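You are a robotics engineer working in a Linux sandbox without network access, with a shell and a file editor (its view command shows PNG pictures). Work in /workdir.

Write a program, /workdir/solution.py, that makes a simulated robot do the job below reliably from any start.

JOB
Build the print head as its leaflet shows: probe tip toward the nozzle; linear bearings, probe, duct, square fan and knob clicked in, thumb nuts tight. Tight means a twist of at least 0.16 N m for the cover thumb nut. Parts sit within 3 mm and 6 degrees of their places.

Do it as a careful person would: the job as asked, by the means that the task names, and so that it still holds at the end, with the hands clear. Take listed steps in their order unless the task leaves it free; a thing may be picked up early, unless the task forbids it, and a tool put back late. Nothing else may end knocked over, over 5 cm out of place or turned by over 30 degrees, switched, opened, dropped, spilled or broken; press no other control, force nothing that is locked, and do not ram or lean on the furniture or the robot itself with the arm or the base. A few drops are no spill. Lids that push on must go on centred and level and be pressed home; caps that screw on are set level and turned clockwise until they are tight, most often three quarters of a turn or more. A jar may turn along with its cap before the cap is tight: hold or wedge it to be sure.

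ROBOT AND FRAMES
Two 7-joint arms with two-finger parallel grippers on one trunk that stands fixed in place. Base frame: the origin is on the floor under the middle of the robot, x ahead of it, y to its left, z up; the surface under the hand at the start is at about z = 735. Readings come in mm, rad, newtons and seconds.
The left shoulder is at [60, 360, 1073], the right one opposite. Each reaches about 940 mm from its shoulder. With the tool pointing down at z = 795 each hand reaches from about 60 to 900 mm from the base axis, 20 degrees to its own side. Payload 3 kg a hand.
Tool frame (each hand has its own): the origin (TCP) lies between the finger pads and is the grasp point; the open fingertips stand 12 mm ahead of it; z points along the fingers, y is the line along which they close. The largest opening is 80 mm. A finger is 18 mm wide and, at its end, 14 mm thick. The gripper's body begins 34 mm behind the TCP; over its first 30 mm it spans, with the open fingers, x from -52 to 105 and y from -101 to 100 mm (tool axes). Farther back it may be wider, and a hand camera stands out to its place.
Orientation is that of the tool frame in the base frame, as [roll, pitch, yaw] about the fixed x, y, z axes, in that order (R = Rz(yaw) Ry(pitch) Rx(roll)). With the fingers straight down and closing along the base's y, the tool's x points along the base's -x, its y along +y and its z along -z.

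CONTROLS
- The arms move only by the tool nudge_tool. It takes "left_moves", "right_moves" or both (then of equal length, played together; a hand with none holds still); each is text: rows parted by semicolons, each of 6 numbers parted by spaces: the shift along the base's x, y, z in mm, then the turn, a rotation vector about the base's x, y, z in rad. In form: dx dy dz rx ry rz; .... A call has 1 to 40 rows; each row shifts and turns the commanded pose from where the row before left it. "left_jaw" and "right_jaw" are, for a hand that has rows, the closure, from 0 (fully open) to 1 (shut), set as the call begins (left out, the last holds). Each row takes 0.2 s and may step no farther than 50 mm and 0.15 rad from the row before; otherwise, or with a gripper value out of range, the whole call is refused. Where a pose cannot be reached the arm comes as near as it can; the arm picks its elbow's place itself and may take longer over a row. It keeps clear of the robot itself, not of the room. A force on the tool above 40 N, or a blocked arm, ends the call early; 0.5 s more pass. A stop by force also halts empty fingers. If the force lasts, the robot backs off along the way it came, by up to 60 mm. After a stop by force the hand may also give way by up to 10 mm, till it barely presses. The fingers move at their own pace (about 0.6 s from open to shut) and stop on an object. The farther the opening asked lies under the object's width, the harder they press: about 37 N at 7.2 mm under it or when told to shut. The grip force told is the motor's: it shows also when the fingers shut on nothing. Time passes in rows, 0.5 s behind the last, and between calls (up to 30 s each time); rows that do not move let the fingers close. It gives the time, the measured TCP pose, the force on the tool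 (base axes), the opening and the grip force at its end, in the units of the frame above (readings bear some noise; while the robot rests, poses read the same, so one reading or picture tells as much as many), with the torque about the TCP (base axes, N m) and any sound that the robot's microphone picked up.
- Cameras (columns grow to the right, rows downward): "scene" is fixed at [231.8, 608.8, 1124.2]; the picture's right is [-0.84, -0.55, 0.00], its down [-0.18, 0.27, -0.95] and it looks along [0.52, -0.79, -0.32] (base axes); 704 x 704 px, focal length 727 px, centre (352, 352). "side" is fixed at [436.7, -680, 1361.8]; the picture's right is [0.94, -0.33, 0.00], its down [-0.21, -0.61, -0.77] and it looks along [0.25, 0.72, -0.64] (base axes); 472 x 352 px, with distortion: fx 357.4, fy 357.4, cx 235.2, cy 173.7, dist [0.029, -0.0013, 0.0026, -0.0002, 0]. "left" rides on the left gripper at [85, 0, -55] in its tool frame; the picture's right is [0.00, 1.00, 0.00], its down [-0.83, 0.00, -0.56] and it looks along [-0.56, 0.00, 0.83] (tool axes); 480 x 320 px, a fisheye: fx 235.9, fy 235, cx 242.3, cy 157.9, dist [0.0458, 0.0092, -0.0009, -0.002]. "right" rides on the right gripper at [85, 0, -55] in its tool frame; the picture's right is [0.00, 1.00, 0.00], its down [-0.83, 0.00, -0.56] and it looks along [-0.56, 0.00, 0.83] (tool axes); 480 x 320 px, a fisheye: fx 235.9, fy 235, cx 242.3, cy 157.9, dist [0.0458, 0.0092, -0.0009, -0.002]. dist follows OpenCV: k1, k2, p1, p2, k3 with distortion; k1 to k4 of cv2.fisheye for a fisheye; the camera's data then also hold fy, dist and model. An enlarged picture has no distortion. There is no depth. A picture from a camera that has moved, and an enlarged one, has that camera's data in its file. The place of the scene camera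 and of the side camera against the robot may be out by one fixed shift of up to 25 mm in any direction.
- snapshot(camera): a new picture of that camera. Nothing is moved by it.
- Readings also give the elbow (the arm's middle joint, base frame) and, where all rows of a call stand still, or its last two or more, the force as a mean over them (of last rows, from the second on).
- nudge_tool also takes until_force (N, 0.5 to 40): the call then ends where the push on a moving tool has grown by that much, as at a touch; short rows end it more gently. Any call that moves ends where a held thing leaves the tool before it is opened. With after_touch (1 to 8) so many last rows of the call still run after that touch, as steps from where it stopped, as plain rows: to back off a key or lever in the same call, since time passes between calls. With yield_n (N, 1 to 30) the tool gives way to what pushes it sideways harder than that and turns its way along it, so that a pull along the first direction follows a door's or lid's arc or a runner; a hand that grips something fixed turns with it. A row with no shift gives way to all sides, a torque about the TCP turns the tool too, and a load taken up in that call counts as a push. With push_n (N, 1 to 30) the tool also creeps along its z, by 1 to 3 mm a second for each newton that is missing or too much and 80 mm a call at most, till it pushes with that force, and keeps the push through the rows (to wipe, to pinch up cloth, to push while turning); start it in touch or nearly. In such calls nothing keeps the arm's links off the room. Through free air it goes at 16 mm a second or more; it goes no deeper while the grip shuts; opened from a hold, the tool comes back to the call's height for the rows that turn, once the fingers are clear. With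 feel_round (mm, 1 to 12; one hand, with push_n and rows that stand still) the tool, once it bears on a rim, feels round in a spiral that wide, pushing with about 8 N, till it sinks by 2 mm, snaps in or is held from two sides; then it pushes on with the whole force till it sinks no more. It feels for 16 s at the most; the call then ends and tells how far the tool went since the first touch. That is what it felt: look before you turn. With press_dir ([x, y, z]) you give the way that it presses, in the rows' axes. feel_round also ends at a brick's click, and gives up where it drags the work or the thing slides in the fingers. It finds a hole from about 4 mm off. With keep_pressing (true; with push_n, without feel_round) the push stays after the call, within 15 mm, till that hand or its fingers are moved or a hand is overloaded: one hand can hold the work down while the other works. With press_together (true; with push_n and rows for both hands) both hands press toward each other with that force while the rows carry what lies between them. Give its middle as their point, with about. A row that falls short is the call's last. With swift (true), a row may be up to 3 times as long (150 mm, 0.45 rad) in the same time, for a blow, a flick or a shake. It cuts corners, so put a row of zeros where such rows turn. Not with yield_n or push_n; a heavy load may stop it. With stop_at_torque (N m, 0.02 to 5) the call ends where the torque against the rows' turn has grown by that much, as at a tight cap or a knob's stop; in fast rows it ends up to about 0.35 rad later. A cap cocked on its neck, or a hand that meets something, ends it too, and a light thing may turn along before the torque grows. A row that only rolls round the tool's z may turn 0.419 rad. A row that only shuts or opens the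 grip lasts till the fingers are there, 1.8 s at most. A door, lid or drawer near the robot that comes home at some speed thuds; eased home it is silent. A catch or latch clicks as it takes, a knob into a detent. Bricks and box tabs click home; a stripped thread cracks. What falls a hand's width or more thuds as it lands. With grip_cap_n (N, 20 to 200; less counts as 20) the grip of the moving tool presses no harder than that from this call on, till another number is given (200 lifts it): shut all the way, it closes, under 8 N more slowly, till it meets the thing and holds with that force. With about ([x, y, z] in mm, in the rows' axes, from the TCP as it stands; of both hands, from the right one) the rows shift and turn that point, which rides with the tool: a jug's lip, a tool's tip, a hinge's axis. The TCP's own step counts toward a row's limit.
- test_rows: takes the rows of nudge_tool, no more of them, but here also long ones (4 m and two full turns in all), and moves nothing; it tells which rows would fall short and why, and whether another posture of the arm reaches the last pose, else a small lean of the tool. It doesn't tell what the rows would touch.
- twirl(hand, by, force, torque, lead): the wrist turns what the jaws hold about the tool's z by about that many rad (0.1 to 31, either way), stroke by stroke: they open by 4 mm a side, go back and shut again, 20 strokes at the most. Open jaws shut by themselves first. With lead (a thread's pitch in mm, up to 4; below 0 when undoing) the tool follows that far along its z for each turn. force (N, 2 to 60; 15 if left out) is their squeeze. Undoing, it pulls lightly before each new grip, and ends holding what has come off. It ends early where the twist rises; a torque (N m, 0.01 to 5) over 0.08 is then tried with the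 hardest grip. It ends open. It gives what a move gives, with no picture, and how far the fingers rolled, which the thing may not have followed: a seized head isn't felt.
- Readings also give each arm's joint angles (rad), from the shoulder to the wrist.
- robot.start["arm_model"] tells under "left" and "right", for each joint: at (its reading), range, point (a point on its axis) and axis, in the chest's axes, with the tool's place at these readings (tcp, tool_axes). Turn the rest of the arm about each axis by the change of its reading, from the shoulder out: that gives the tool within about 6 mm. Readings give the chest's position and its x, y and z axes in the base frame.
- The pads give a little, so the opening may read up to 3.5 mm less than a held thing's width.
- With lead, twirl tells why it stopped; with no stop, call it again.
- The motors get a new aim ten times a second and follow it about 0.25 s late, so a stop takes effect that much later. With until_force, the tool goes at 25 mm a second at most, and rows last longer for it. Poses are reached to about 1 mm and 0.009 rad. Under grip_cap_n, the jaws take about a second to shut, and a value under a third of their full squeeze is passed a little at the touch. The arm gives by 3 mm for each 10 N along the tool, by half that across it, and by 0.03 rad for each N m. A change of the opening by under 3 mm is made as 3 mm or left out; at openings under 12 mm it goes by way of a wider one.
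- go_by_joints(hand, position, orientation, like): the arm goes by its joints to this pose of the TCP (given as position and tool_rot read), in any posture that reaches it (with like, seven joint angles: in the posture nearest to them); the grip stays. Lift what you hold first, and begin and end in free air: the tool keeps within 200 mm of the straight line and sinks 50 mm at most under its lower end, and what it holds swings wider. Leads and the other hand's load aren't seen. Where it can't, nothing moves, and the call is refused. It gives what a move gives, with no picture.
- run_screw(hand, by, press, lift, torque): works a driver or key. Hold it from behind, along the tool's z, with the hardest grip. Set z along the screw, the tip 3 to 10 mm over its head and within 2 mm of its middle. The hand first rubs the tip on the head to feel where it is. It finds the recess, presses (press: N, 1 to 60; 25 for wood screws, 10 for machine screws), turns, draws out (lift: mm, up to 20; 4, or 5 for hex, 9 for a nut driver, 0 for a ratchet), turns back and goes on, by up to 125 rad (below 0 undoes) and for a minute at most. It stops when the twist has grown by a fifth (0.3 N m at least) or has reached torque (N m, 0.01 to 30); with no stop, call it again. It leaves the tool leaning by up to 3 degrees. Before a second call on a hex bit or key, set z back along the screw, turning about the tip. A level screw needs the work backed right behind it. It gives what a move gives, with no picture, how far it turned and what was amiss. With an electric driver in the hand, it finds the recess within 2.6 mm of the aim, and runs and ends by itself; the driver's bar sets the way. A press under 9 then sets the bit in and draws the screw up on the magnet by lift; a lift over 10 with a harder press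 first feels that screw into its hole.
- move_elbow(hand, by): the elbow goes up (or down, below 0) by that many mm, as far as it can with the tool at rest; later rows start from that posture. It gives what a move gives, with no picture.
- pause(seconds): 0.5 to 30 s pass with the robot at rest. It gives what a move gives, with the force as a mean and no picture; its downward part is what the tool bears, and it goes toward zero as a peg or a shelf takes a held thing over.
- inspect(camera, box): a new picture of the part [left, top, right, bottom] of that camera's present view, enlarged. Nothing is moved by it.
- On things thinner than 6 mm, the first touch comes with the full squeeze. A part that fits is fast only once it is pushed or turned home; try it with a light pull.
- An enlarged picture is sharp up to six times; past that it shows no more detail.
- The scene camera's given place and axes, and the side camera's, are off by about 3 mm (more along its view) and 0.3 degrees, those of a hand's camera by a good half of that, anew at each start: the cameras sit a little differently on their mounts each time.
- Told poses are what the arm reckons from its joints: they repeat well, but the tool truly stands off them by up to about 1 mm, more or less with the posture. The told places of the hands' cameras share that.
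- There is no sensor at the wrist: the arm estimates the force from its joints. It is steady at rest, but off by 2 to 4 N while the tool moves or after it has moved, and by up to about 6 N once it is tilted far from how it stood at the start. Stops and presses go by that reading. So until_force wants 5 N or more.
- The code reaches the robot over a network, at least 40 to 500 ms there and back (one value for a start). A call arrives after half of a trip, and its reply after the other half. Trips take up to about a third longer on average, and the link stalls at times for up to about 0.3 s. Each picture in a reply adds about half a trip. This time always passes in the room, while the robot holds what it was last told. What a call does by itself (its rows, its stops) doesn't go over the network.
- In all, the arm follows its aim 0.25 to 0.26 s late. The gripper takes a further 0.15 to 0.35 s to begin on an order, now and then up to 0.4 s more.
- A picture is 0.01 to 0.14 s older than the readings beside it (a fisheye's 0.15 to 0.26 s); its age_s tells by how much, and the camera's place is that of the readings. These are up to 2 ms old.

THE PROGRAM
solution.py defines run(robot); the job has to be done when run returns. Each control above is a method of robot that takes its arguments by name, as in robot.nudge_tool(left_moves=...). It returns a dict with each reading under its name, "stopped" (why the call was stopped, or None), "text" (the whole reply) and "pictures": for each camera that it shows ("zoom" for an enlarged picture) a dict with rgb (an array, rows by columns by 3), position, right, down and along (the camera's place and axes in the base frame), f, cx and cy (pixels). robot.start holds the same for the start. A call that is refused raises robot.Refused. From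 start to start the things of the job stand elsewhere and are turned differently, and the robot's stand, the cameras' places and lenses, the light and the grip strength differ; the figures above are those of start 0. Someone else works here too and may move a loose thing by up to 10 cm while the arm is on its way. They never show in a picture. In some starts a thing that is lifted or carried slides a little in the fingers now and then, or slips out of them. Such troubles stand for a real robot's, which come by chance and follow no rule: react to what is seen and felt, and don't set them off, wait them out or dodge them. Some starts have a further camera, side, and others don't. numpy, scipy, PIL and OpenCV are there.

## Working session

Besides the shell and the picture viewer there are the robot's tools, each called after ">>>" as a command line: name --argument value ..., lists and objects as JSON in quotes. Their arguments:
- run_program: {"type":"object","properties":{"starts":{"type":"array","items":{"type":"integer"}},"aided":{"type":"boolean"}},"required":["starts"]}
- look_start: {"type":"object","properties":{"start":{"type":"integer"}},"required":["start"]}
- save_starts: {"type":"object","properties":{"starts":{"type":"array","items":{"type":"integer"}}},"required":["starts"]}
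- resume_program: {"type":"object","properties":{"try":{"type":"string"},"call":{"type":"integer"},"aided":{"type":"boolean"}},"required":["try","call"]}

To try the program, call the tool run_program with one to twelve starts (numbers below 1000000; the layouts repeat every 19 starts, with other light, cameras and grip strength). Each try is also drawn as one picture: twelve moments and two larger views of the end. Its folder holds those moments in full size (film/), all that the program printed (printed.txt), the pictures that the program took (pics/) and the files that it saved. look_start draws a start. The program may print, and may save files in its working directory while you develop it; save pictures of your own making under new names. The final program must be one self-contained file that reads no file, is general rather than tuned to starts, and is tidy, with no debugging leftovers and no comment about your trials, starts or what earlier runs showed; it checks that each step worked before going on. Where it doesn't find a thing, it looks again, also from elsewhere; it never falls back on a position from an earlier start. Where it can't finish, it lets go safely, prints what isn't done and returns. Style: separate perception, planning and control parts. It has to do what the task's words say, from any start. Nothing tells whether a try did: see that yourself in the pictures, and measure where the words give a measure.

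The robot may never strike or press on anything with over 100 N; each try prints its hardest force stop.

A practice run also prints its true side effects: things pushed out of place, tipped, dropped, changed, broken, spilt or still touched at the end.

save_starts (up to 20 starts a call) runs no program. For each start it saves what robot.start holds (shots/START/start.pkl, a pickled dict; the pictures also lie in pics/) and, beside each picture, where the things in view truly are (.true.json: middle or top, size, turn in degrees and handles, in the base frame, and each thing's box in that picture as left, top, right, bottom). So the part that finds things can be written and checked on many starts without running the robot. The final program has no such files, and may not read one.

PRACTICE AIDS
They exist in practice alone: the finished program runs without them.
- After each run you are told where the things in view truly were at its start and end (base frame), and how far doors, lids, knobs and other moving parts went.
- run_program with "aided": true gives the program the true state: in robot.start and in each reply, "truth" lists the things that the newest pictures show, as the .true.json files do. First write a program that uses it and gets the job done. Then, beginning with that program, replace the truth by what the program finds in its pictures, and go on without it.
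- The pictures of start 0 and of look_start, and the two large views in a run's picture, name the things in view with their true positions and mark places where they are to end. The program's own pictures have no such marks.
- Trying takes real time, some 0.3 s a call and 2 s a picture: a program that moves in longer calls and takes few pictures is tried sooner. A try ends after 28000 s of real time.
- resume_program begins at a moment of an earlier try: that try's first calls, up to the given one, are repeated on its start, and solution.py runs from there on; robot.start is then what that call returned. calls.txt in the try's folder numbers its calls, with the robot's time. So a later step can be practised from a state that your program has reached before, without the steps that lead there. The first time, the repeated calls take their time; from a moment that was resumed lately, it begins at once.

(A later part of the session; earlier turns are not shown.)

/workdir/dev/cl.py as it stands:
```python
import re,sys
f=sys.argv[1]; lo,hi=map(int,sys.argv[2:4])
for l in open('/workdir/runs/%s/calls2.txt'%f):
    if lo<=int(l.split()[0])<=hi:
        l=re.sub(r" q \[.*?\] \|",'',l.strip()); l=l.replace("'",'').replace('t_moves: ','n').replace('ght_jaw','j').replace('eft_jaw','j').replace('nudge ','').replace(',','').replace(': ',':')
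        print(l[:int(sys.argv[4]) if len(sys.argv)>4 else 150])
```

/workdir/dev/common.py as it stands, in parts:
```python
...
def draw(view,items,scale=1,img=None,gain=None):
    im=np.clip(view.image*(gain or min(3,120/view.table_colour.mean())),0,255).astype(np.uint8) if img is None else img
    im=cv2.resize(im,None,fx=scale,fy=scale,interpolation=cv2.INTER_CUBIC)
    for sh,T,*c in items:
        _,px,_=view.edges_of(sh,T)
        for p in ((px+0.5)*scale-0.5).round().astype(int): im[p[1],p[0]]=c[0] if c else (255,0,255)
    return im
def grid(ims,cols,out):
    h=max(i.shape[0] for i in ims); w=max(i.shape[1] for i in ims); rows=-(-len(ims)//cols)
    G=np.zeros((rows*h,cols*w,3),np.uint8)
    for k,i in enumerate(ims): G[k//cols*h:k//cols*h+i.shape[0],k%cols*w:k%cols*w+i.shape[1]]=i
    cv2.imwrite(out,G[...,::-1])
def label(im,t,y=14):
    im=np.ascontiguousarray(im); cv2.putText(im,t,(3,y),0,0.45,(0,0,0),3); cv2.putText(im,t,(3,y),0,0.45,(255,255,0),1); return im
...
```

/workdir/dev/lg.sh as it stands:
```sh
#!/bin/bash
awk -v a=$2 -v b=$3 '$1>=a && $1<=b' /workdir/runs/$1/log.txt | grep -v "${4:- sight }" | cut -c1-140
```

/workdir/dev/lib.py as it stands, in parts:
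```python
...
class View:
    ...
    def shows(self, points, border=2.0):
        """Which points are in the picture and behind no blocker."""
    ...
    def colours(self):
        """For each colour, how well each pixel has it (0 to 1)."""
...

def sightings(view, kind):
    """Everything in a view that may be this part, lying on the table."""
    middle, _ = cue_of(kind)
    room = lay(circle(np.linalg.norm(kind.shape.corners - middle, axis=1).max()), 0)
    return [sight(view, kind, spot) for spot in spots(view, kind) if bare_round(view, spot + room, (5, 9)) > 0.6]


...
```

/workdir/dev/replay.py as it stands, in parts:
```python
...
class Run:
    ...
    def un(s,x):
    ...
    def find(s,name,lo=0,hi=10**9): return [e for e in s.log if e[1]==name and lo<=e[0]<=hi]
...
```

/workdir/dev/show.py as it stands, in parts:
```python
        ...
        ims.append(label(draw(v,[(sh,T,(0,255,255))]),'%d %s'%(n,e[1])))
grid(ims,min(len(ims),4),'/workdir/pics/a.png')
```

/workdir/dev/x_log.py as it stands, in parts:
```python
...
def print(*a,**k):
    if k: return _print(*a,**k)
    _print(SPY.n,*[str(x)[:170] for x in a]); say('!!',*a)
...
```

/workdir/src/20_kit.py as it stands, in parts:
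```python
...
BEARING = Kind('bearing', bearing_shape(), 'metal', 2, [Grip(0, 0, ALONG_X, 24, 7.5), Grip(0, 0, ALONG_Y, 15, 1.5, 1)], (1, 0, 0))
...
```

>>> run_program --starts '[1,2,3,5,6,7,8,13]'

```text
start 1: the program ran to its end; ended at 1234 s after 695 calls; force stops 0; side effects: none; picture: runs/025_start1/film.png
truly, at the start (base frame, mm): head carriage middle [554.0, 3.0, 767.0], turned -166.0 degrees; extruder motor middle [562.0, 244.0, 763.0], turned 95.0 degrees; extruder body middle [725.0, 222.0, 744.0], turned 79.0 degrees; drive gear middle [675.0, -88.0, 742.0], turned -151.0 degrees; idler wheel middle [401.0, 45.0, 740.0], turned -19.0 degrees; extruder cover middle [444.0, 239.0, 738.0], turned 77.0 degrees; hot end middle [683.0, 86.0, 743.0], turned 16.0 degrees; round blower middle [636.0, -209.0, 742.0], turned -4.0 degrees; cover thumb nut middle [528.0, -123.0, 741.0], turned -118.0 degrees; cover thumb nut middle [436.0, -54.0, 741.0], turned -180.0 degrees; feed knob middle [619.0, 186.0, 740.0], turned -78.0 degrees; square fan middle [737.0, -208.0, 740.0], turned -74.0 degrees; air duct middle [624.0, -124.0, 746.0], turned -65.0 degrees; bed probe middle [570.0, -300.0, 741.0], turned -56.0 degrees; linear bearing middle [591.0, 125.0, 742.0], turned 124.0 degrees; linear bearing middle [741.0, 3.0, 742.0], turned 92.0 degrees
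truly, at the end (base frame, mm): head carriage middle [580.0, 17.0, 767.0], turned 178.0 degrees; extruder motor middle [587.0, -5.0, 769.0], turned 88.0 degrees; extruder body middle [587.0, -5.0, 774.0], turned 178.0 degrees; drive gear middle [587.0, -5.0, 774.0], turned -163.0 degrees; idler wheel middle [604.0, -5.0, 776.0], turned -148.0 degrees; extruder cover middle [587.0, -5.0, 786.0], turned -2.0 degrees; hot end middle [597.0, 50.0, 773.0], turned 179.0 degrees; round blower middle [546.0, 50.0, 748.0], turned 178.0 degrees; cover thumb nut middle [545.0, -3.0, 796.0], turned -113.0 degrees; cover thumb nut middle [629.0, -6.0, 796.0], turned 82.0 degrees; feed knob middle [587.0, -5.0, 796.0], turned -121.0 degrees; square fan middle [597.0, 37.0, 787.0], turned -2.0 degrees; air duct middle [569.0, 84.0, 753.0], turned 179.0 degrees; bed probe middle [632.0, 52.0, 755.0], turned 177.0 degrees; linear bearing middle [616.0, -47.0, 748.0], turned 178.0 degrees; linear bearing middle [556.0, -45.0, 748.0], turned -2.0 degrees
280 Trying again: the hot end did not go in as it was held
695 The print head is built.
real 2403 cpu 78

start 2: the program ran to its end; ended at 440 s after 282 calls; force stops 1, the hardest at 64 N; side effects: none; picture: runs/025_start2/film.png
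truly, at the start (base frame, mm): head carriage middle [598.0, -91.0, 767.0], turned -89.0 degrees; extruder motor middle [720.0, -14.0, 763.0], turned 89.0 degrees; extruder body middle [601.0, 177.0, 744.0], turned 67.0 degrees; drive gear middle [416.0, 71.0, 742.0], turned -76.0 degrees; idler wheel middle [504.0, 12.0, 740.0], turned 134.0 degrees; extruder cover middle [442.0, 149.0, 738.0], turned 80.0 degrees; hot end middle [629.0, -227.0, 743.0], turned 47.0 degrees; round blower middle [588.0, -426.0, 742.0], turned -90.0 degrees; cover thumb nut middle [430.0, -48.0, 741.0], turned 96.0 degrees; cover thumb nut middle [568.0, 10.0, 741.0], turned 116.0 degrees; feed knob middle [487.0, -50.0, 740.0], turned -3.0 degrees; square fan middle [743.0, -259.0, 740.0], turned 139.0 degrees; air duct middle [544.0, -256.0, 746.0], turned -65.0 degrees; bed probe middle [630.0, -282.0, 741.0], turned -83.0 degrees; linear bearing middle [397.0, -392.0, 742.0], turned 20.0 degrees; linear bearing middle [397.0, -183.0, 743.0], turned 70.0 degrees
truly, at the end (base frame, mm): head carriage middle [599.0, -90.0, 767.0], turned -89.0 degrees; extruder motor middle [720.0, -14.0, 763.0], turned 89.0 degrees; extruder body middle [601.0, 177.0, 744.0], turned 67.0 degrees; drive gear middle [416.0, 71.0, 742.0], turned -76.0 degrees; idler wheel middle [504.0, 12.0, 740.0], turned 134.0 degrees; extruder cover middle [442.0, 149.0, 738.0], turned 80.0 degrees; hot end middle [629.0, -227.0, 743.0], turned 47.0 degrees; round blower middle [588.0, -426.0, 742.0], turned -90.0 degrees; cover thumb nut middle [430.0, -48.0, 741.0], turned 96.0 degrees; cover thumb nut middle [634.0, 16.0, 741.0], turned 117.0 degrees; feed knob middle [487.0, -50.0, 740.0], turned -3.0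 degrees; square fan middle [743.0, -259.0, 740.0], turned 139.0 degrees; air duct middle [544.0, -256.0, 746.0], turned -65.0 degrees; bed probe middle [562.0, -40.0, 755.0], turned -89.0 degrees; linear bearing middle [661.0, -51.0, 748.0], turned -89.0 degrees; linear bearing middle [397.0, -183.0, 743.0], turned 70.0 degrees
228 Trying again: the right hand stopped in row 14 (right hand): the force on the tool passed its limit at 64 N (the readings are from after the stop); the commanded pose is 
236 Trying again: the bearing is not where it was seen
258 Trying again: the bearing is not where it was seen
268 Trying again: the right hand fell short
271 Trying again: the right hand fell short
274 Trying again: the right hand fell short
277 Trying again: the right hand fell short
280 Gave up: the right hand fell short
282 Not mounted: bearing, duct, blower, hot end, motor, extruder body, idler wheel, drive gear, cover, thumb nut, thumb nut, knob, square fan
real 539 cpu 88

start 3: the program ran to its end; ended at 1105 s after 727 calls; force stops 0; side effects: none; picture: runs/025_start3/film.png
truly, at the start (base frame, mm): head carriage middle [512.0, -9.0, 767.0], turned -9.0 degrees; extruder motor middle [706.0, 107.0, 763.0], turned 159.0 degrees; extruder body middle [643.0, 238.0, 744.0], turned -82.0 degrees; drive gear middle [461.0, 212.0, 742.0], turned 27.0 degrees; idler wheel middle [550.0, -150.0, 740.0], turned -160.0 degrees; extruder cover middle [527.0, 197.0, 738.0], turned 119.0 degrees; hot end middle [676.0, 18.0, 743.0], turned -3.0 degrees; round blower middle [611.0, -307.0, 742.0], turned -21.0 degrees; cover thumb nut middle [391.0, 206.0, 741.0], turned 53.0 degrees; cover thumb nut middle [369.0, -69.0, 741.0], turned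 -125.0 degrees; feed knob middle [396.0, -123.0, 740.0], turned -140.0 degrees; square fan middle [696.0, -165.0, 740.0], turned 27.0 degrees; air duct middle [488.0, -207.0, 746.0], turned -70.0 degrees; bed probe middle [511.0, -343.0, 741.0], turned -164.0 degrees; linear bearing middle [627.0, -106.0, 742.0], turned -108.0 degrees; linear bearing middle [387.0, 63.0, 742.0], turned 145.0 degrees
truly, at the end (base frame, mm): head carriage middle [512.0, -16.0, 767.0], turned -47.0 degrees; extruder motor middle [523.0, 5.0, 769.0], turned 43.0 degrees; extruder body middle [523.0, 5.0, 774.0], turned -47.0 degrees; drive gear middle [523.0, 5.0, 774.0], turned -49.0 degrees; idler wheel middle [512.0, 18.0, 776.0], turned 153.0 degrees; extruder cover middle [523.0, 5.0, 786.0], turned 133.0 degrees; hot end middle [477.0, -26.0, 773.0], turned -48.0 degrees; round blower middle [513.0, -62.0, 748.0], turned -47.0 degrees; cover thumb nut middle [494.0, 36.0, 796.0], turned -103.0 degrees; cover thumb nut middle [551.0, -26.0, 796.0], turned -109.0 degrees; feed knob middle [523.0, 5.0, 795.0], turned -13.0 degrees; square fan middle [486.0, -17.0, 787.0], turned 43.0 degrees; air duct middle [472.0, -70.0, 753.0], turned -47.0 degrees; bed probe middle [451.0, -2.0, 755.0], turned -48.0 degrees; linear bearing middle [573.0, 11.0, 748.0], turned -47.0 degrees; linear bearing middle [533.0, 55.0, 748.0], turned -47.0 degrees
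203 Trying again: the right hand stopped in row 2 (right hand): the held thing left the tool; the commanded pose is now the measured one
244 Trying again: the carriage is not where it was
727 The print head is built.
real 2225 cpu 99

start 5: the program ran to its end; ended at 330 s after 179 calls; force stops 0; side effects: none; picture: runs/025_start5/film.png
truly, at the start (base frame, mm): head carriage middle [542.0, 83.0, 767.0], turned -99.0 degrees; extruder motor middle [629.0, 269.0, 763.0], turned 138.0 degrees; extruder body middle [535.0, 238.0, 744.0], turned 107.0 degrees; drive gear middle [367.0, -10.0, 742.0], turned 65.0 degrees; idler wheel middle [641.0, -26.0, 740.0], turned -12.0 degrees; extruder cover middle [412.0, 294.0, 738.0], turned -60.0 degrees; hot end middle [507.0, -46.0, 743.0], turned 53.0 degrees; round blower middle [615.0, -79.0, 742.0], turned -83.0 degrees; cover thumb nut middle [388.0, 160.0, 741.0], turned 94.0 degrees; cover thumb nut middle [395.0, 36.0, 741.0], turned -117.0 degrees; feed knob middle [347.0, 132.0, 740.0], turned 97.0 degrees; square fan middle [560.0, -235.0, 740.0], turned 172.0 degrees; air duct middle [501.0, -114.0, 746.0], turned -70.0 degrees; bed probe middle [507.0, -196.0, 741.0], turned -177.0 degrees; linear bearing middle [634.0, -142.0, 742.0], turned 70.0 degrees; linear bearing middle [335.0, -60.0, 742.0], turned -25.0 degrees
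truly, at the end (base frame, mm): head carriage middle [555.0, 82.0, 767.0], turned -97.0 degrees; extruder motor middle [629.0, 269.0, 763.0], turned 138.0 degrees; extruder body middle [535.0, 238.0, 744.0], turned 107.0 degrees; drive gear middle [367.0, -10.0, 742.0], turned 65.0 degrees; idler wheel middle [641.0, -26.0, 740.0], turned -12.0 degrees; extruder cover middle [412.0, 294.0, 738.0], turned -60.0 degrees; hot end middle [507.0, -46.0, 743.0], turned 53.0 degrees; round blower middle [615.0, -79.0, 742.0], turned -83.0 degrees; cover thumb nut middle [388.0, 160.0, 741.0], turned 94.0 degrees; cover thumb nut middle [395.0, 36.0, 741.0], turned -117.0 degrees; feed knob middle [347.0, 132.0, 740.0], turned 97.0 degrees; square fan middle [560.0, -235.0, 740.0], turned 172.0 degrees; air duct middle [501.0, -114.0, 746.0], turned -70.0 degrees; bed probe middle [525.0, 137.0, 755.0], turned -97.0 degrees; linear bearing middle [622.0, 113.0, 748.0], turned 83.0 degrees; linear bearing middle [677.0, 30.0, 742.0], turned -90.0 degrees
144 Trying again: the carriage is not where it was
165 Trying again: the bearing is not in its seat
167 Trying again: there is no way to move the bearing
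169 Trying again: there is no way to move the bearing
171 Trying again: there is no way to move the bearing
173 Trying again: there is no way to move the bearing
175 Trying again: there is no way to move the bearing
177 Gave up: there is no way to move the bearing
179 Not mounted: bearing, duct, blower, hot end, motor, extruder body, idler wheel, drive gear, cover, thumb nut, thumb nut, knob, square fan
real 408 cpu 42

start 6: the program ran to its end; ended at 268 s after 162 calls; force stops 3, the hardest at 40 N; side effects: none; picture: runs/025_start6/film.png
truly, at the start (base frame, mm): head carriage middle [596.0, -30.0, 767.0], turned 108.0 degrees; extruder motor middle [401.0, 284.0, 763.0], turned 152.0 degrees; extruder body middle [502.0, 293.0, 744.0], turned 95.0 degrees; drive gear middle [387.0, 139.0, 742.0], turned -90.0 degrees; idler wheel middle [434.0, 78.0, 740.0], turned 5.0 degrees; extruder cover middle [632.0, 158.0, 738.0], turned -28.0 degrees; hot end middle [752.0, -239.0, 743.0], turned 37.0 degrees; round blower middle [383.0, -22.0, 742.0], turned -102.0 degrees; cover thumb nut middle [589.0, 296.0, 741.0], turned 49.0 degrees; cover thumb nut middle [455.0, 192.0, 741.0], turned -27.0 degrees; feed knob middle [359.0, 63.0, 740.0], turned 175.0 degrees; square fan middle [500.0, -246.0, 740.0], turned -70.0 degrees; air duct middle [460.0, -72.0, 746.0], turned -89.0 degrees; bed probe middle [675.0, -294.0, 741.0], turned -29.0 degrees; linear bearing middle [536.0, 85.0, 742.0], turned 81.0 degrees; linear bearing middle [456.0, 130.0, 742.0], turned 24.0 degrees
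truly, at the end (base frame, mm): head carriage middle [597.0, -29.0, 767.0], turned 108.0 degrees; extruder motor middle [401.0, 284.0, 763.0], turned 152.0 degrees; extruder body middle [502.0, 293.0, 744.0], turned 95.0 degrees; drive gear middle [387.0, 139.0, 742.0], turned -90.0 degrees; idler wheel middle [434.0, 78.0, 740.0], turned 5.0 degrees; extruder cover middle [632.0, 158.0, 738.0], turned -28.0 degrees; hot end middle [752.0, -239.0, 743.0], turned 37.0 degrees; round blower middle [383.0, -22.0, 742.0], turned -102.0 degrees; cover thumb nut middle [589.0, 296.0, 741.0], turned 49.0 degrees; cover thumb nut middle [455.0, 192.0, 741.0], turned -27.0 degrees; feed knob middle [359.0, 63.0, 740.0], turned 175.0 degrees; square fan middle [500.0, -246.0, 740.0], turned -70.0 degrees; air duct middle [460.0, -72.0, 746.0], turned -89.0 degrees; bed probe middle [647.0, -66.0, 755.0], turned 108.0 degrees; linear bearing middle [536.0, 85.0, 742.0], turned 81.0 degrees; linear bearing middle [456.0, 130.0, 742.0], turned 24.0 degrees
115 Trying again: the bearing is not where it was seen
118 Trying again: the right hand stopped in row 15 (right hand): the force on the tool passed its limit at 40 N (the readings are from after the stop); the commanded pose is 
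121 Trying again: the right hand stopped in row 4 (right hand): the force on the tool passed its limit at 40 N (the readings are from after the stop); the commanded pose is n
125 Trying again: the bearing is not where it was seen
130 Trying again: the right hand stopped in row 2 (right hand): the force on the tool passed its limit at 40 N (the readings are from after the stop); the commanded pose is n
134 Trying again: the bearing is not where it was seen
145 Trying again: the bearing is not where it was seen
159 Gave up: the bearing is not where it was seen
162 Not mounted: bearing, bearing, duct, blower, hot end, motor, extruder body, idler wheel, drive gear, cover, thumb nut, thumb nut, knob, square fan
real 329 cpu 47

start 7: the program ran to its end; ended at 913 s after 613 calls; force stops 0; side effects: none; picture: runs/025_start7/film.png
truly, at the start (base frame, mm): head carriage middle [479.0, -29.0, 767.0], turned 5.0 degrees; extruder motor middle [641.0, 35.0, 763.0], turned 63.0 degrees; extruder body middle [700.0, 138.0, 744.0], turned -121.0 degrees; drive gear middle [654.0, -25.0, 742.0], turned -126.0 degrees; idler wheel middle [596.0, -259.0, 740.0], turned -28.0 degrees; extruder cover middle [423.0, 143.0, 738.0], turned -48.0 degrees; hot end middle [447.0, -417.0, 743.0], turned 6.0 degrees; round blower middle [441.0, -291.0, 742.0], turned -79.0 degrees; cover thumb nut middle [601.0, -53.0, 741.0], turned 171.0 degrees; cover thumb nut middle [346.0, 105.0, 741.0], turned -29.0 degrees; feed knob middle [476.0, -142.0, 740.0], turned -179.0 degrees; square fan middle [513.0, -217.0, 740.0], turned -54.0 degrees; air duct middle [334.0, -147.0, 746.0], turned -111.0 degrees; bed probe middle [304.0, -56.0, 741.0], turned 1.0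 degrees; linear bearing middle [282.0, -345.0, 742.0], turned 88.0 degrees; linear bearing middle [432.0, -361.0, 742.0], turned 177.0 degrees
truly, at the end (base frame, mm): head carriage middle [483.0, -15.0, 767.0], turned -51.0 degrees; extruder motor middle [496.0, 5.0, 769.0], turned -51.0 degrees; extruder body middle [495.0, 5.0, 774.0], turned -51.0 degrees; drive gear middle [495.0, 5.0, 774.0], turned -7.0 degrees; idler wheel middle [484.0, 18.0, 776.0], turned 62.0 degrees; extruder cover middle [495.0, 4.0, 786.0], turned 129.0 degrees; hot end middle [447.0, -24.0, 773.0], turned -50.0 degrees; round blower middle [481.0, -62.0, 748.0], turned -51.0 degrees; cover thumb nut middle [469.0, 37.0, 796.0], turned 15.0 degrees; cover thumb nut middle [522.0, -28.0, 796.0], turned -106.0 degrees; feed knob middle [496.0, 5.0, 796.0], turned 160.0 degrees; square fan middle [458.0, -16.0, 787.0], turned -141.0 degrees; air duct middle [440.0, -67.0, 753.0], turned -51.0 degrees; bed probe middle [423.0, 1.0, 755.0], turned -50.0 degrees; linear bearing middle [546.0, 7.0, 748.0], turned -51.0 degrees; linear bearing middle [508.0, 54.0, 748.0], turned 129.0 degrees
613 The print head is built.
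real 1943 cpu 70

start 8: the program ran to its end; ended at 1134 s after 754 calls; force stops 0; side effects: none; picture: runs/025_start8/film.png
truly, at the start (base frame, mm): head carriage middle [492.0, 32.0, 767.0], turned 6.0 degrees; extruder motor middle [667.0, 165.0, 763.0], turned -27.0 degrees; extruder body middle [530.0, 231.0, 744.0], turned -141.0 degrees; drive gear middle [377.0, 263.0, 742.0], turned 9.0 degrees; idler wheel middle [411.0, 171.0, 740.0], turned 147.0 degrees; extruder cover middle [332.0, -5.0, 738.0], turned -38.0 degrees; hot end middle [575.0, -181.0, 743.0], turned -165.0 degrees; round blower middle [550.0, -296.0, 742.0], turned 45.0 degrees; cover thumb nut middle [448.0, 268.0, 741.0], turned 119.0 degrees; cover thumb nut middle [382.0, -79.0, 741.0], turned 166.0 degrees; feed knob middle [298.0, -215.0, 740.0], turned -56.0 degrees; square fan middle [389.0, -324.0, 740.0], turned -143.0 degrees; air duct middle [476.0, -186.0, 746.0], turned -88.0 degrees; bed probe middle [285.0, -154.0, 741.0], turned 125.0 degrees; linear bearing middle [676.0, -121.0, 742.0], turned 143.0 degrees; linear bearing middle [474.0, -346.0, 742.0], turned 147.0 degrees
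truly, at the end (base frame, mm): head carriage middle [499.0, 29.0, 767.0], turned -7.0 degrees; extruder motor middle [494.0, 52.0, 769.0], turned 83.0 degrees; extruder body middle [493.0, 52.0, 774.0], turned -7.0 degrees; drive gear middle [493.0, 52.0, 774.0], turned 133.0 degrees; idler wheel middle [476.0, 54.0, 776.0], turned 146.0 degrees; extruder cover middle [493.0, 52.0, 786.0], turned 173.0 degrees; hot end middle [479.0, -2.0, 773.0], turned -7.0 degrees; round blower middle [530.0, -6.0, 748.0], turned -7.0 degrees; cover thumb nut middle [535.0, 47.0, 796.0], turned -17.0 degrees; cover thumb nut middle [452.0, 57.0, 796.0], turned -170.0 degrees; feed knob middle [494.0, 52.0, 796.0], turned 68.0 degrees; square fan middle [481.0, 11.0, 787.0], turned 173.0 degrees; air duct middle [504.0, -38.0, 753.0], turned -7.0 degrees; bed probe middle [444.0, -1.0, 755.0], turned -6.0 degrees; linear bearing middle [528.0, 89.0, 748.0], turned 173.0 degrees; linear bearing middle [468.0, 96.0, 748.0], turned 173.0 degrees
168 Trying again: something is in the way over the bearing
305 Trying again: the blower did not go in as it was held
754 The print head is built.
real 2246 cpu 100

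start 13: the program ran to its end; ended at 1014 s after 575 calls; force stops 0; side effects: none; picture: runs/025_start13/film.png
truly, at the start (base frame, mm): head carriage middle [779.0, -14.0, 767.0], turned -126.0 degrees; extruder motor middle [657.0, 243.0, 763.0], turned -165.0 degrees; extruder body middle [822.0, 227.0, 744.0], turned 171.0 degrees; drive gear middle [599.0, 287.0, 742.0], turned 95.0 degrees; idler wheel middle [557.0, 295.0, 740.0], turned -87.0 degrees; extruder cover middle [541.0, 167.0, 738.0], turned -170.0 degrees; hot end middle [711.0, 142.0, 743.0], turned 165.0 degrees; round blower middle [674.0, -235.0, 742.0], turned -24.0 degrees; cover thumb nut middle [619.0, 110.0, 741.0], turned -48.0 degrees; cover thumb nut middle [559.0, 71.0, 741.0], turned -149.0 degrees; feed knob middle [485.0, 97.0, 740.0], turned -116.0 degrees; square fan middle [633.0, -51.0, 740.0], turned -117.0 degrees; air duct middle [632.0, -157.0, 746.0], turned -68.0 degrees; bed probe middle [648.0, -332.0, 741.0], turned -137.0 degrees; linear bearing middle [560.0, -79.0, 742.0], turned -100.0 degrees; linear bearing middle [693.0, -297.0, 742.0], turned 77.0 degrees
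truly, at the end (base frame, mm): head carriage middle [689.0, -5.0, 767.0], turned -127.0 degrees; extruder motor middle [657.0, 243.0, 763.0], turned -165.0 degrees; extruder body middle [822.0, 227.0, 744.0], turned 171.0 degrees; drive gear middle [599.0, 287.0, 742.0], turned 95.0 degrees; idler wheel middle [557.0, 295.0, 740.0], turned -87.0 degrees; extruder cover middle [541.0, 167.0, 738.0], turned -170.0 degrees; hot end middle [711.0, 142.0, 743.0], turned 165.0 degrees; round blower middle [674.0, -235.0, 742.0], turned -24.0 degrees; cover thumb nut middle [619.0, 110.0, 741.0], turned -48.0 degrees; cover thumb nut middle [559.0, 71.0, 741.0], turned -149.0 degrees; feed knob middle [485.0, 97.0, 740.0], turned -116.0 degrees; square fan middle [623.0, -97.0, 740.0], turned -135.0 degrees; air duct middle [632.0, -157.0, 746.0], turned -68.0 degrees; bed probe middle [704.0, 1.0, 752.0], turned -49.0 degrees; linear bearing middle [560.0, -79.0, 742.0], turned -100.0 degrees; linear bearing middle [693.0, -297.0, 742.0], turned 77.0 degrees
109 Trying again: the right hand stopped in row 4 (right hand): the held thing left the tool; the commanded pose is now the measured one
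125 Trying again: the right hand stopped in row 11 (right hand): the held thing left the tool; the commanded pose is now the measured one
200 Trying again: no probe was found
276 Trying again: no probe was found
351 Trying again: no probe was found
425 Trying again: no probe was found
499 Trying again: no probe was found
573 Gave up: no probe was found
575 Not mounted: probe, bearing, bearing, duct, blower, hot end, motor, extruder body, idler wheel, drive gear, cover, thumb nut, thumb nut, knob, square fan
real 1305 cpu 361
```

```bash
cd /workdir
dev/lg.sh 025_start2 60 282 ' sight \|mount' | cut -c1-125 | sed -n '20,60p'; python3 dev/cl.py 025_start2 224 229 140; python3 dev/cl.py 025_start2 266 269 200;  echo; dev/lg.sh 025_start6 88 162 ' sight \|mount'| cut -c1-125; python3 dev/cl.py 025_start6 117 130 120 | grep -B1 stopped
```

```text
99 lower 12 False [ 0.5 -0.5  0.9] ['snap']
100 fit_lying [ 0.   0.  -0.2][ 0.  -0.  -0.5] 0.97
101 lower 10 False [ 0.3 -0.6  0.8] ['snap']
103 < take 22.7
105 fit_held [ 0.  -0.1  0.3][0.  0.2 0.1] 0.88
106 fit_flat [-0.2 -0.1  0.3][ 0.  0. -0.] 0.92
108 fit_flat [-0.2  0.1 -0.4][ 0.   0.  -0.1] 0.83
109 fit_held [ 0.  -0.1  0.3][ 0.1 -0.2  0.2] 0.97
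113 lower 12 True [0.6 0.1 6.2] []
115 lower 32.0 False [ 0.4  0.1 13.3] ['snap']
119 fit_flat [ 0.  -0.1  0.3][ 0.   0.  -0.1] 0.92
119 fit_seated [-0.1 -0.6 -1.3][0.7 0.1 0.6] 1.00
227 > take bearing [ 794.1 -517.   742.5] 0.66 v2 right g0 f0 lean 0.00 play 14 cost 5.8
228 !! Trying again: the right hand stopped in row 14 (right hand): the force on the tool passed its limit at 64 N (the readi
230 > take bearing [ 794.1 -517.   742.5] 0.66 v2 right g0 f0 lean 0.00 play 14 cost 6.1
236 !! Trying again: the bearing is not where it was seen
250 > take bearing [ 827.1 -100.8  742.5] 0.47 v3 right g1 f0 lean -0.30 play 14 cost 6.3
258 !! Trying again: the bearing is not where it was seen
268 !! Trying again: the right hand fell short
271 !! Trying again: the right hand fell short
274 !! Trying again: the right hand fell short
277 !! Trying again: the right hand fell short
280 !! Gave up: the right hand fell short
224 t359 l {n1} [358.8 223.0 1022.6] F [0.1 -0.1 1.1] Mz -0.12 w 80.1 0.1
225 t361 l {j:0.0 n8} [350.2 570.1 1042.7] F [0.9 -0.6 -0.2] Mz 0.0 w 80.1 0.2
226 t364 r {n9} [406.7 -175.8 1031.1] F [-1.0 -0.6 -1.1] Mz -0.28 w 79.8 0.0
227 inspect right
228 t368 r {j:0.0 n14} [809.2 -492.6 884.9] F [-1.7 0.3 -1.1] Mz -0.08 w 79.8 0.1 stops so far:1 the hardest at 64 N stopped in row 14 (righ
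229 t370 r {j:0.0 n1} [808.5 -493.4 884.2] F [-0.7 0.1 -0.5] Mz -0.01 w 79.8 0.0 stops so far:1 the hardest at 64 N
266 t423 r {n1} [917.2 -232.7 1011.0] F [-1.0 0.1 -1.5] Mz 0.05 w 79.8 0.0 stops so far:1 the hardest at 64 N
267 t424 r {n1} [917.2 -232.8 1011.0] F [-1.0 -0.2 -1.6] Mz 0.07 w 79.8 0.1 right hand out of reach approached as far as the arm can:row 1 (row 1:the arm is stretched; short by 16.0 mm and 0.0 rad) st
268 t425 r {n1} [917.2 -232.7 1011.0] F [-0.8 0.2 -1.7] Mz 0.07 w 79.8 0.0 stops so far:1 the hardest at 64 N
269 t426 r {j:0.0 n1} [917.2 -232.7 1011.0] F [-1.1 0.1 -1.7] Mz 0.06 w 79.8 0.2 stops so far:1 the hardest at 64 N

89 lower 32.0 True [ 1.4  0.8 15.1] ['snap']
89 < press ['snap']
92 fit_flat [ 0.2 -1.4 -0.3][0. 0. 0.] 0.91
92 fit_seated [-0.  -0.1 -0.7][-1.3 -0.1 -0.7] 0.84
110 > take bearing [ 715.8 -123.4  742.5] 0.54 v2 right g0 f0 lean 0.00 play 14 cost 5.8
115 !! Trying again: the bearing is not where it was seen
117 > take bearing [ 722.9 -119.7  742.5] 0.54 v2 right g0 f0 lean 0.00 play 14 cost 6.1
118 !! Trying again: the right hand stopped in row 15 (right hand): the force on the tool passed its limit at 40 N (the readi
120 > take bearing [ 722.9 -119.7  742.5] 0.54 v2 right g0 f0 lean -0.15 play 14 cost 6.1
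121 !! Trying again: the right hand stopped in row 4 (right hand): the force on the tool passed its limit at 40 N (the readin
123 > take bearing [ 722.9 -119.7  742.5] 0.54 v2 right g0 f0 lean 0.15 play 14 cost 6.2
125 !! Trying again: the bearing is not where it was seen
127 > take bearing [ 730.5 -123.6  742.5] 0.54 v2 right g0 f0 lean -0.15 play 14 cost 6.5
130 !! Trying again: the right hand stopped in row 2 (right hand): the force on the tool passed its limit at 40 N (the readin
132 > take bearing [ 731.3 -117.7  742.5] 0.54 v2 right g0 f0 lean 0.15 play 14 cost 6.5
134 !! Trying again: the bearing is not where it was seen
136 > take bearing [ 739.6 -121.4  742.5] 0.54 v2 right g0 f0 lean -0.30 play 14 cost 6.6
140 lower 12 False [ 0.2 -0.2 -0.7] ['snap']
141 fit_lying [-0.   0.2 -0. ][-0.  -0.   7.2] 0.22
145 !! Trying again: the bearing is not where it was seen
157 > take bearing [457.7 127.8 742.5] 0.50 v2 left g0 f0 lean 0.00 play 14 cost 0.1
159 !! Gave up: the bearing is not where it was seen
120 t201 r {n1} [732.9 -78.7 886.3] F [0.1 1.4 0.3] Mz -0.08 w 79.6 0.1 stops so far:1 the hardest at 40 N
121 t204 r {j:0.0 n4} [728.2 -97.0 872.0] F [0.5 1.8 0.3] Mz 0.16 w 79.6 0.0 stops so far:2 the hardest at 40 N stopped 
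```

```bash
cd /workdir && grep ' sight bearing' runs/025_start6/log.txt | tr -d '[]' | awk '($5>445&&$5<467&&$6>120&&$6<140)||($5>526&&$5<546&&$6>75&&$6<95)'; grep calibrate runs/025_start6/log.txt; cd dev; cat > t17.py <<'EOF'
from replay import *
r=Run('025_start6'); ims=[]
for e in r.find('sightings',0,64):
    if e[2][1][1]!='bearing': continue
    v,k=r.un(e[2])
    if v.shows(np.array([[456,130,742.],[536,85,742]]),15).all() and len(ims)<2: ims+=[label(draw(v,[]),'%d noise %.2f'%(e[0],v.noise)),np.uint8(255*np.dstack([v.colours['table'],v.colours['metal'],v.colours['vivid']]))]; print(v.table_colour,v.usual_table)
e=r.find('sight',159,159)[0]; a,res=r.un(e[2]),r.un(e[3]); v=a[0]; print(res.score,v.noise,v.table_colour)
ims+=[draw(v,[(BEARING.shape,res.pose)]),np.uint8(255*np.dstack([v.colours['table'],v.colours['metal'],v.colours['vivid']]))]
grid(ims,4,'/workdir/pics/a.png')
EOF
python3 t17.py
```

```text
97 sight bearing 0.50 457.7 127.8 742.5
159 sight bearing 0.98 455.8 130.3 742.5
13 calibrate [ 1.4  1.7 -0.7][-0.1 -0.3 -0.2] [595.6 -30.4 736.1]
26 calibrate [ 2.1 -2.8  1.6][-0.2  0.  -0.2] [595.6 -29.9 735. ]
[132.61 130.59 131.88] [116.24 115.35 117.16]
0.9819498650142435 0.41008842 [127.48 125.79 128.12]
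```

View /workdir/pics/a.png

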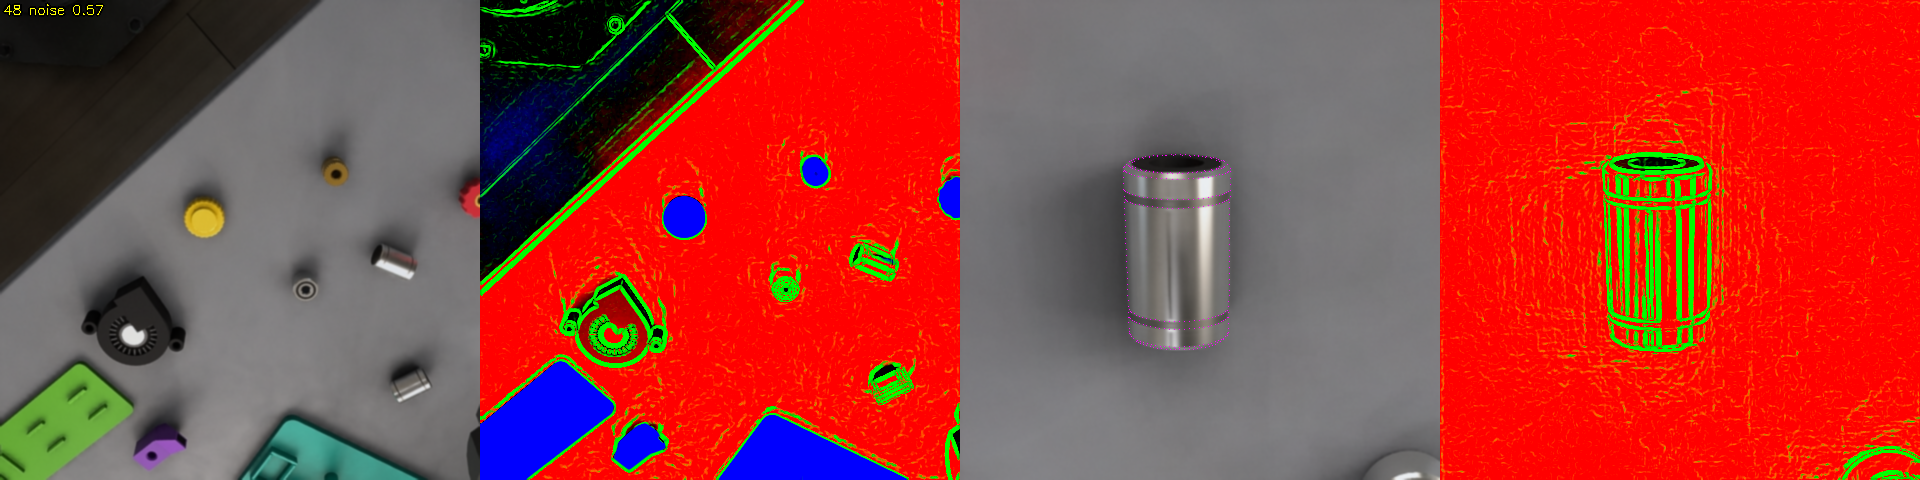

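```bash
cd /workdir && wc -l src/*.py
```

```text
  218 src/10_geometry.py
  229 src/20_kit.py
  273 src/30_view.py
  194 src/32_find.py
   72 src/34_bench.py
   76 src/40_reach.py
  206 src/42_plan.py
  143 src/50_arm.py
  132 src/55_hands.py
  385 src/60_build.py
 1928 total
```

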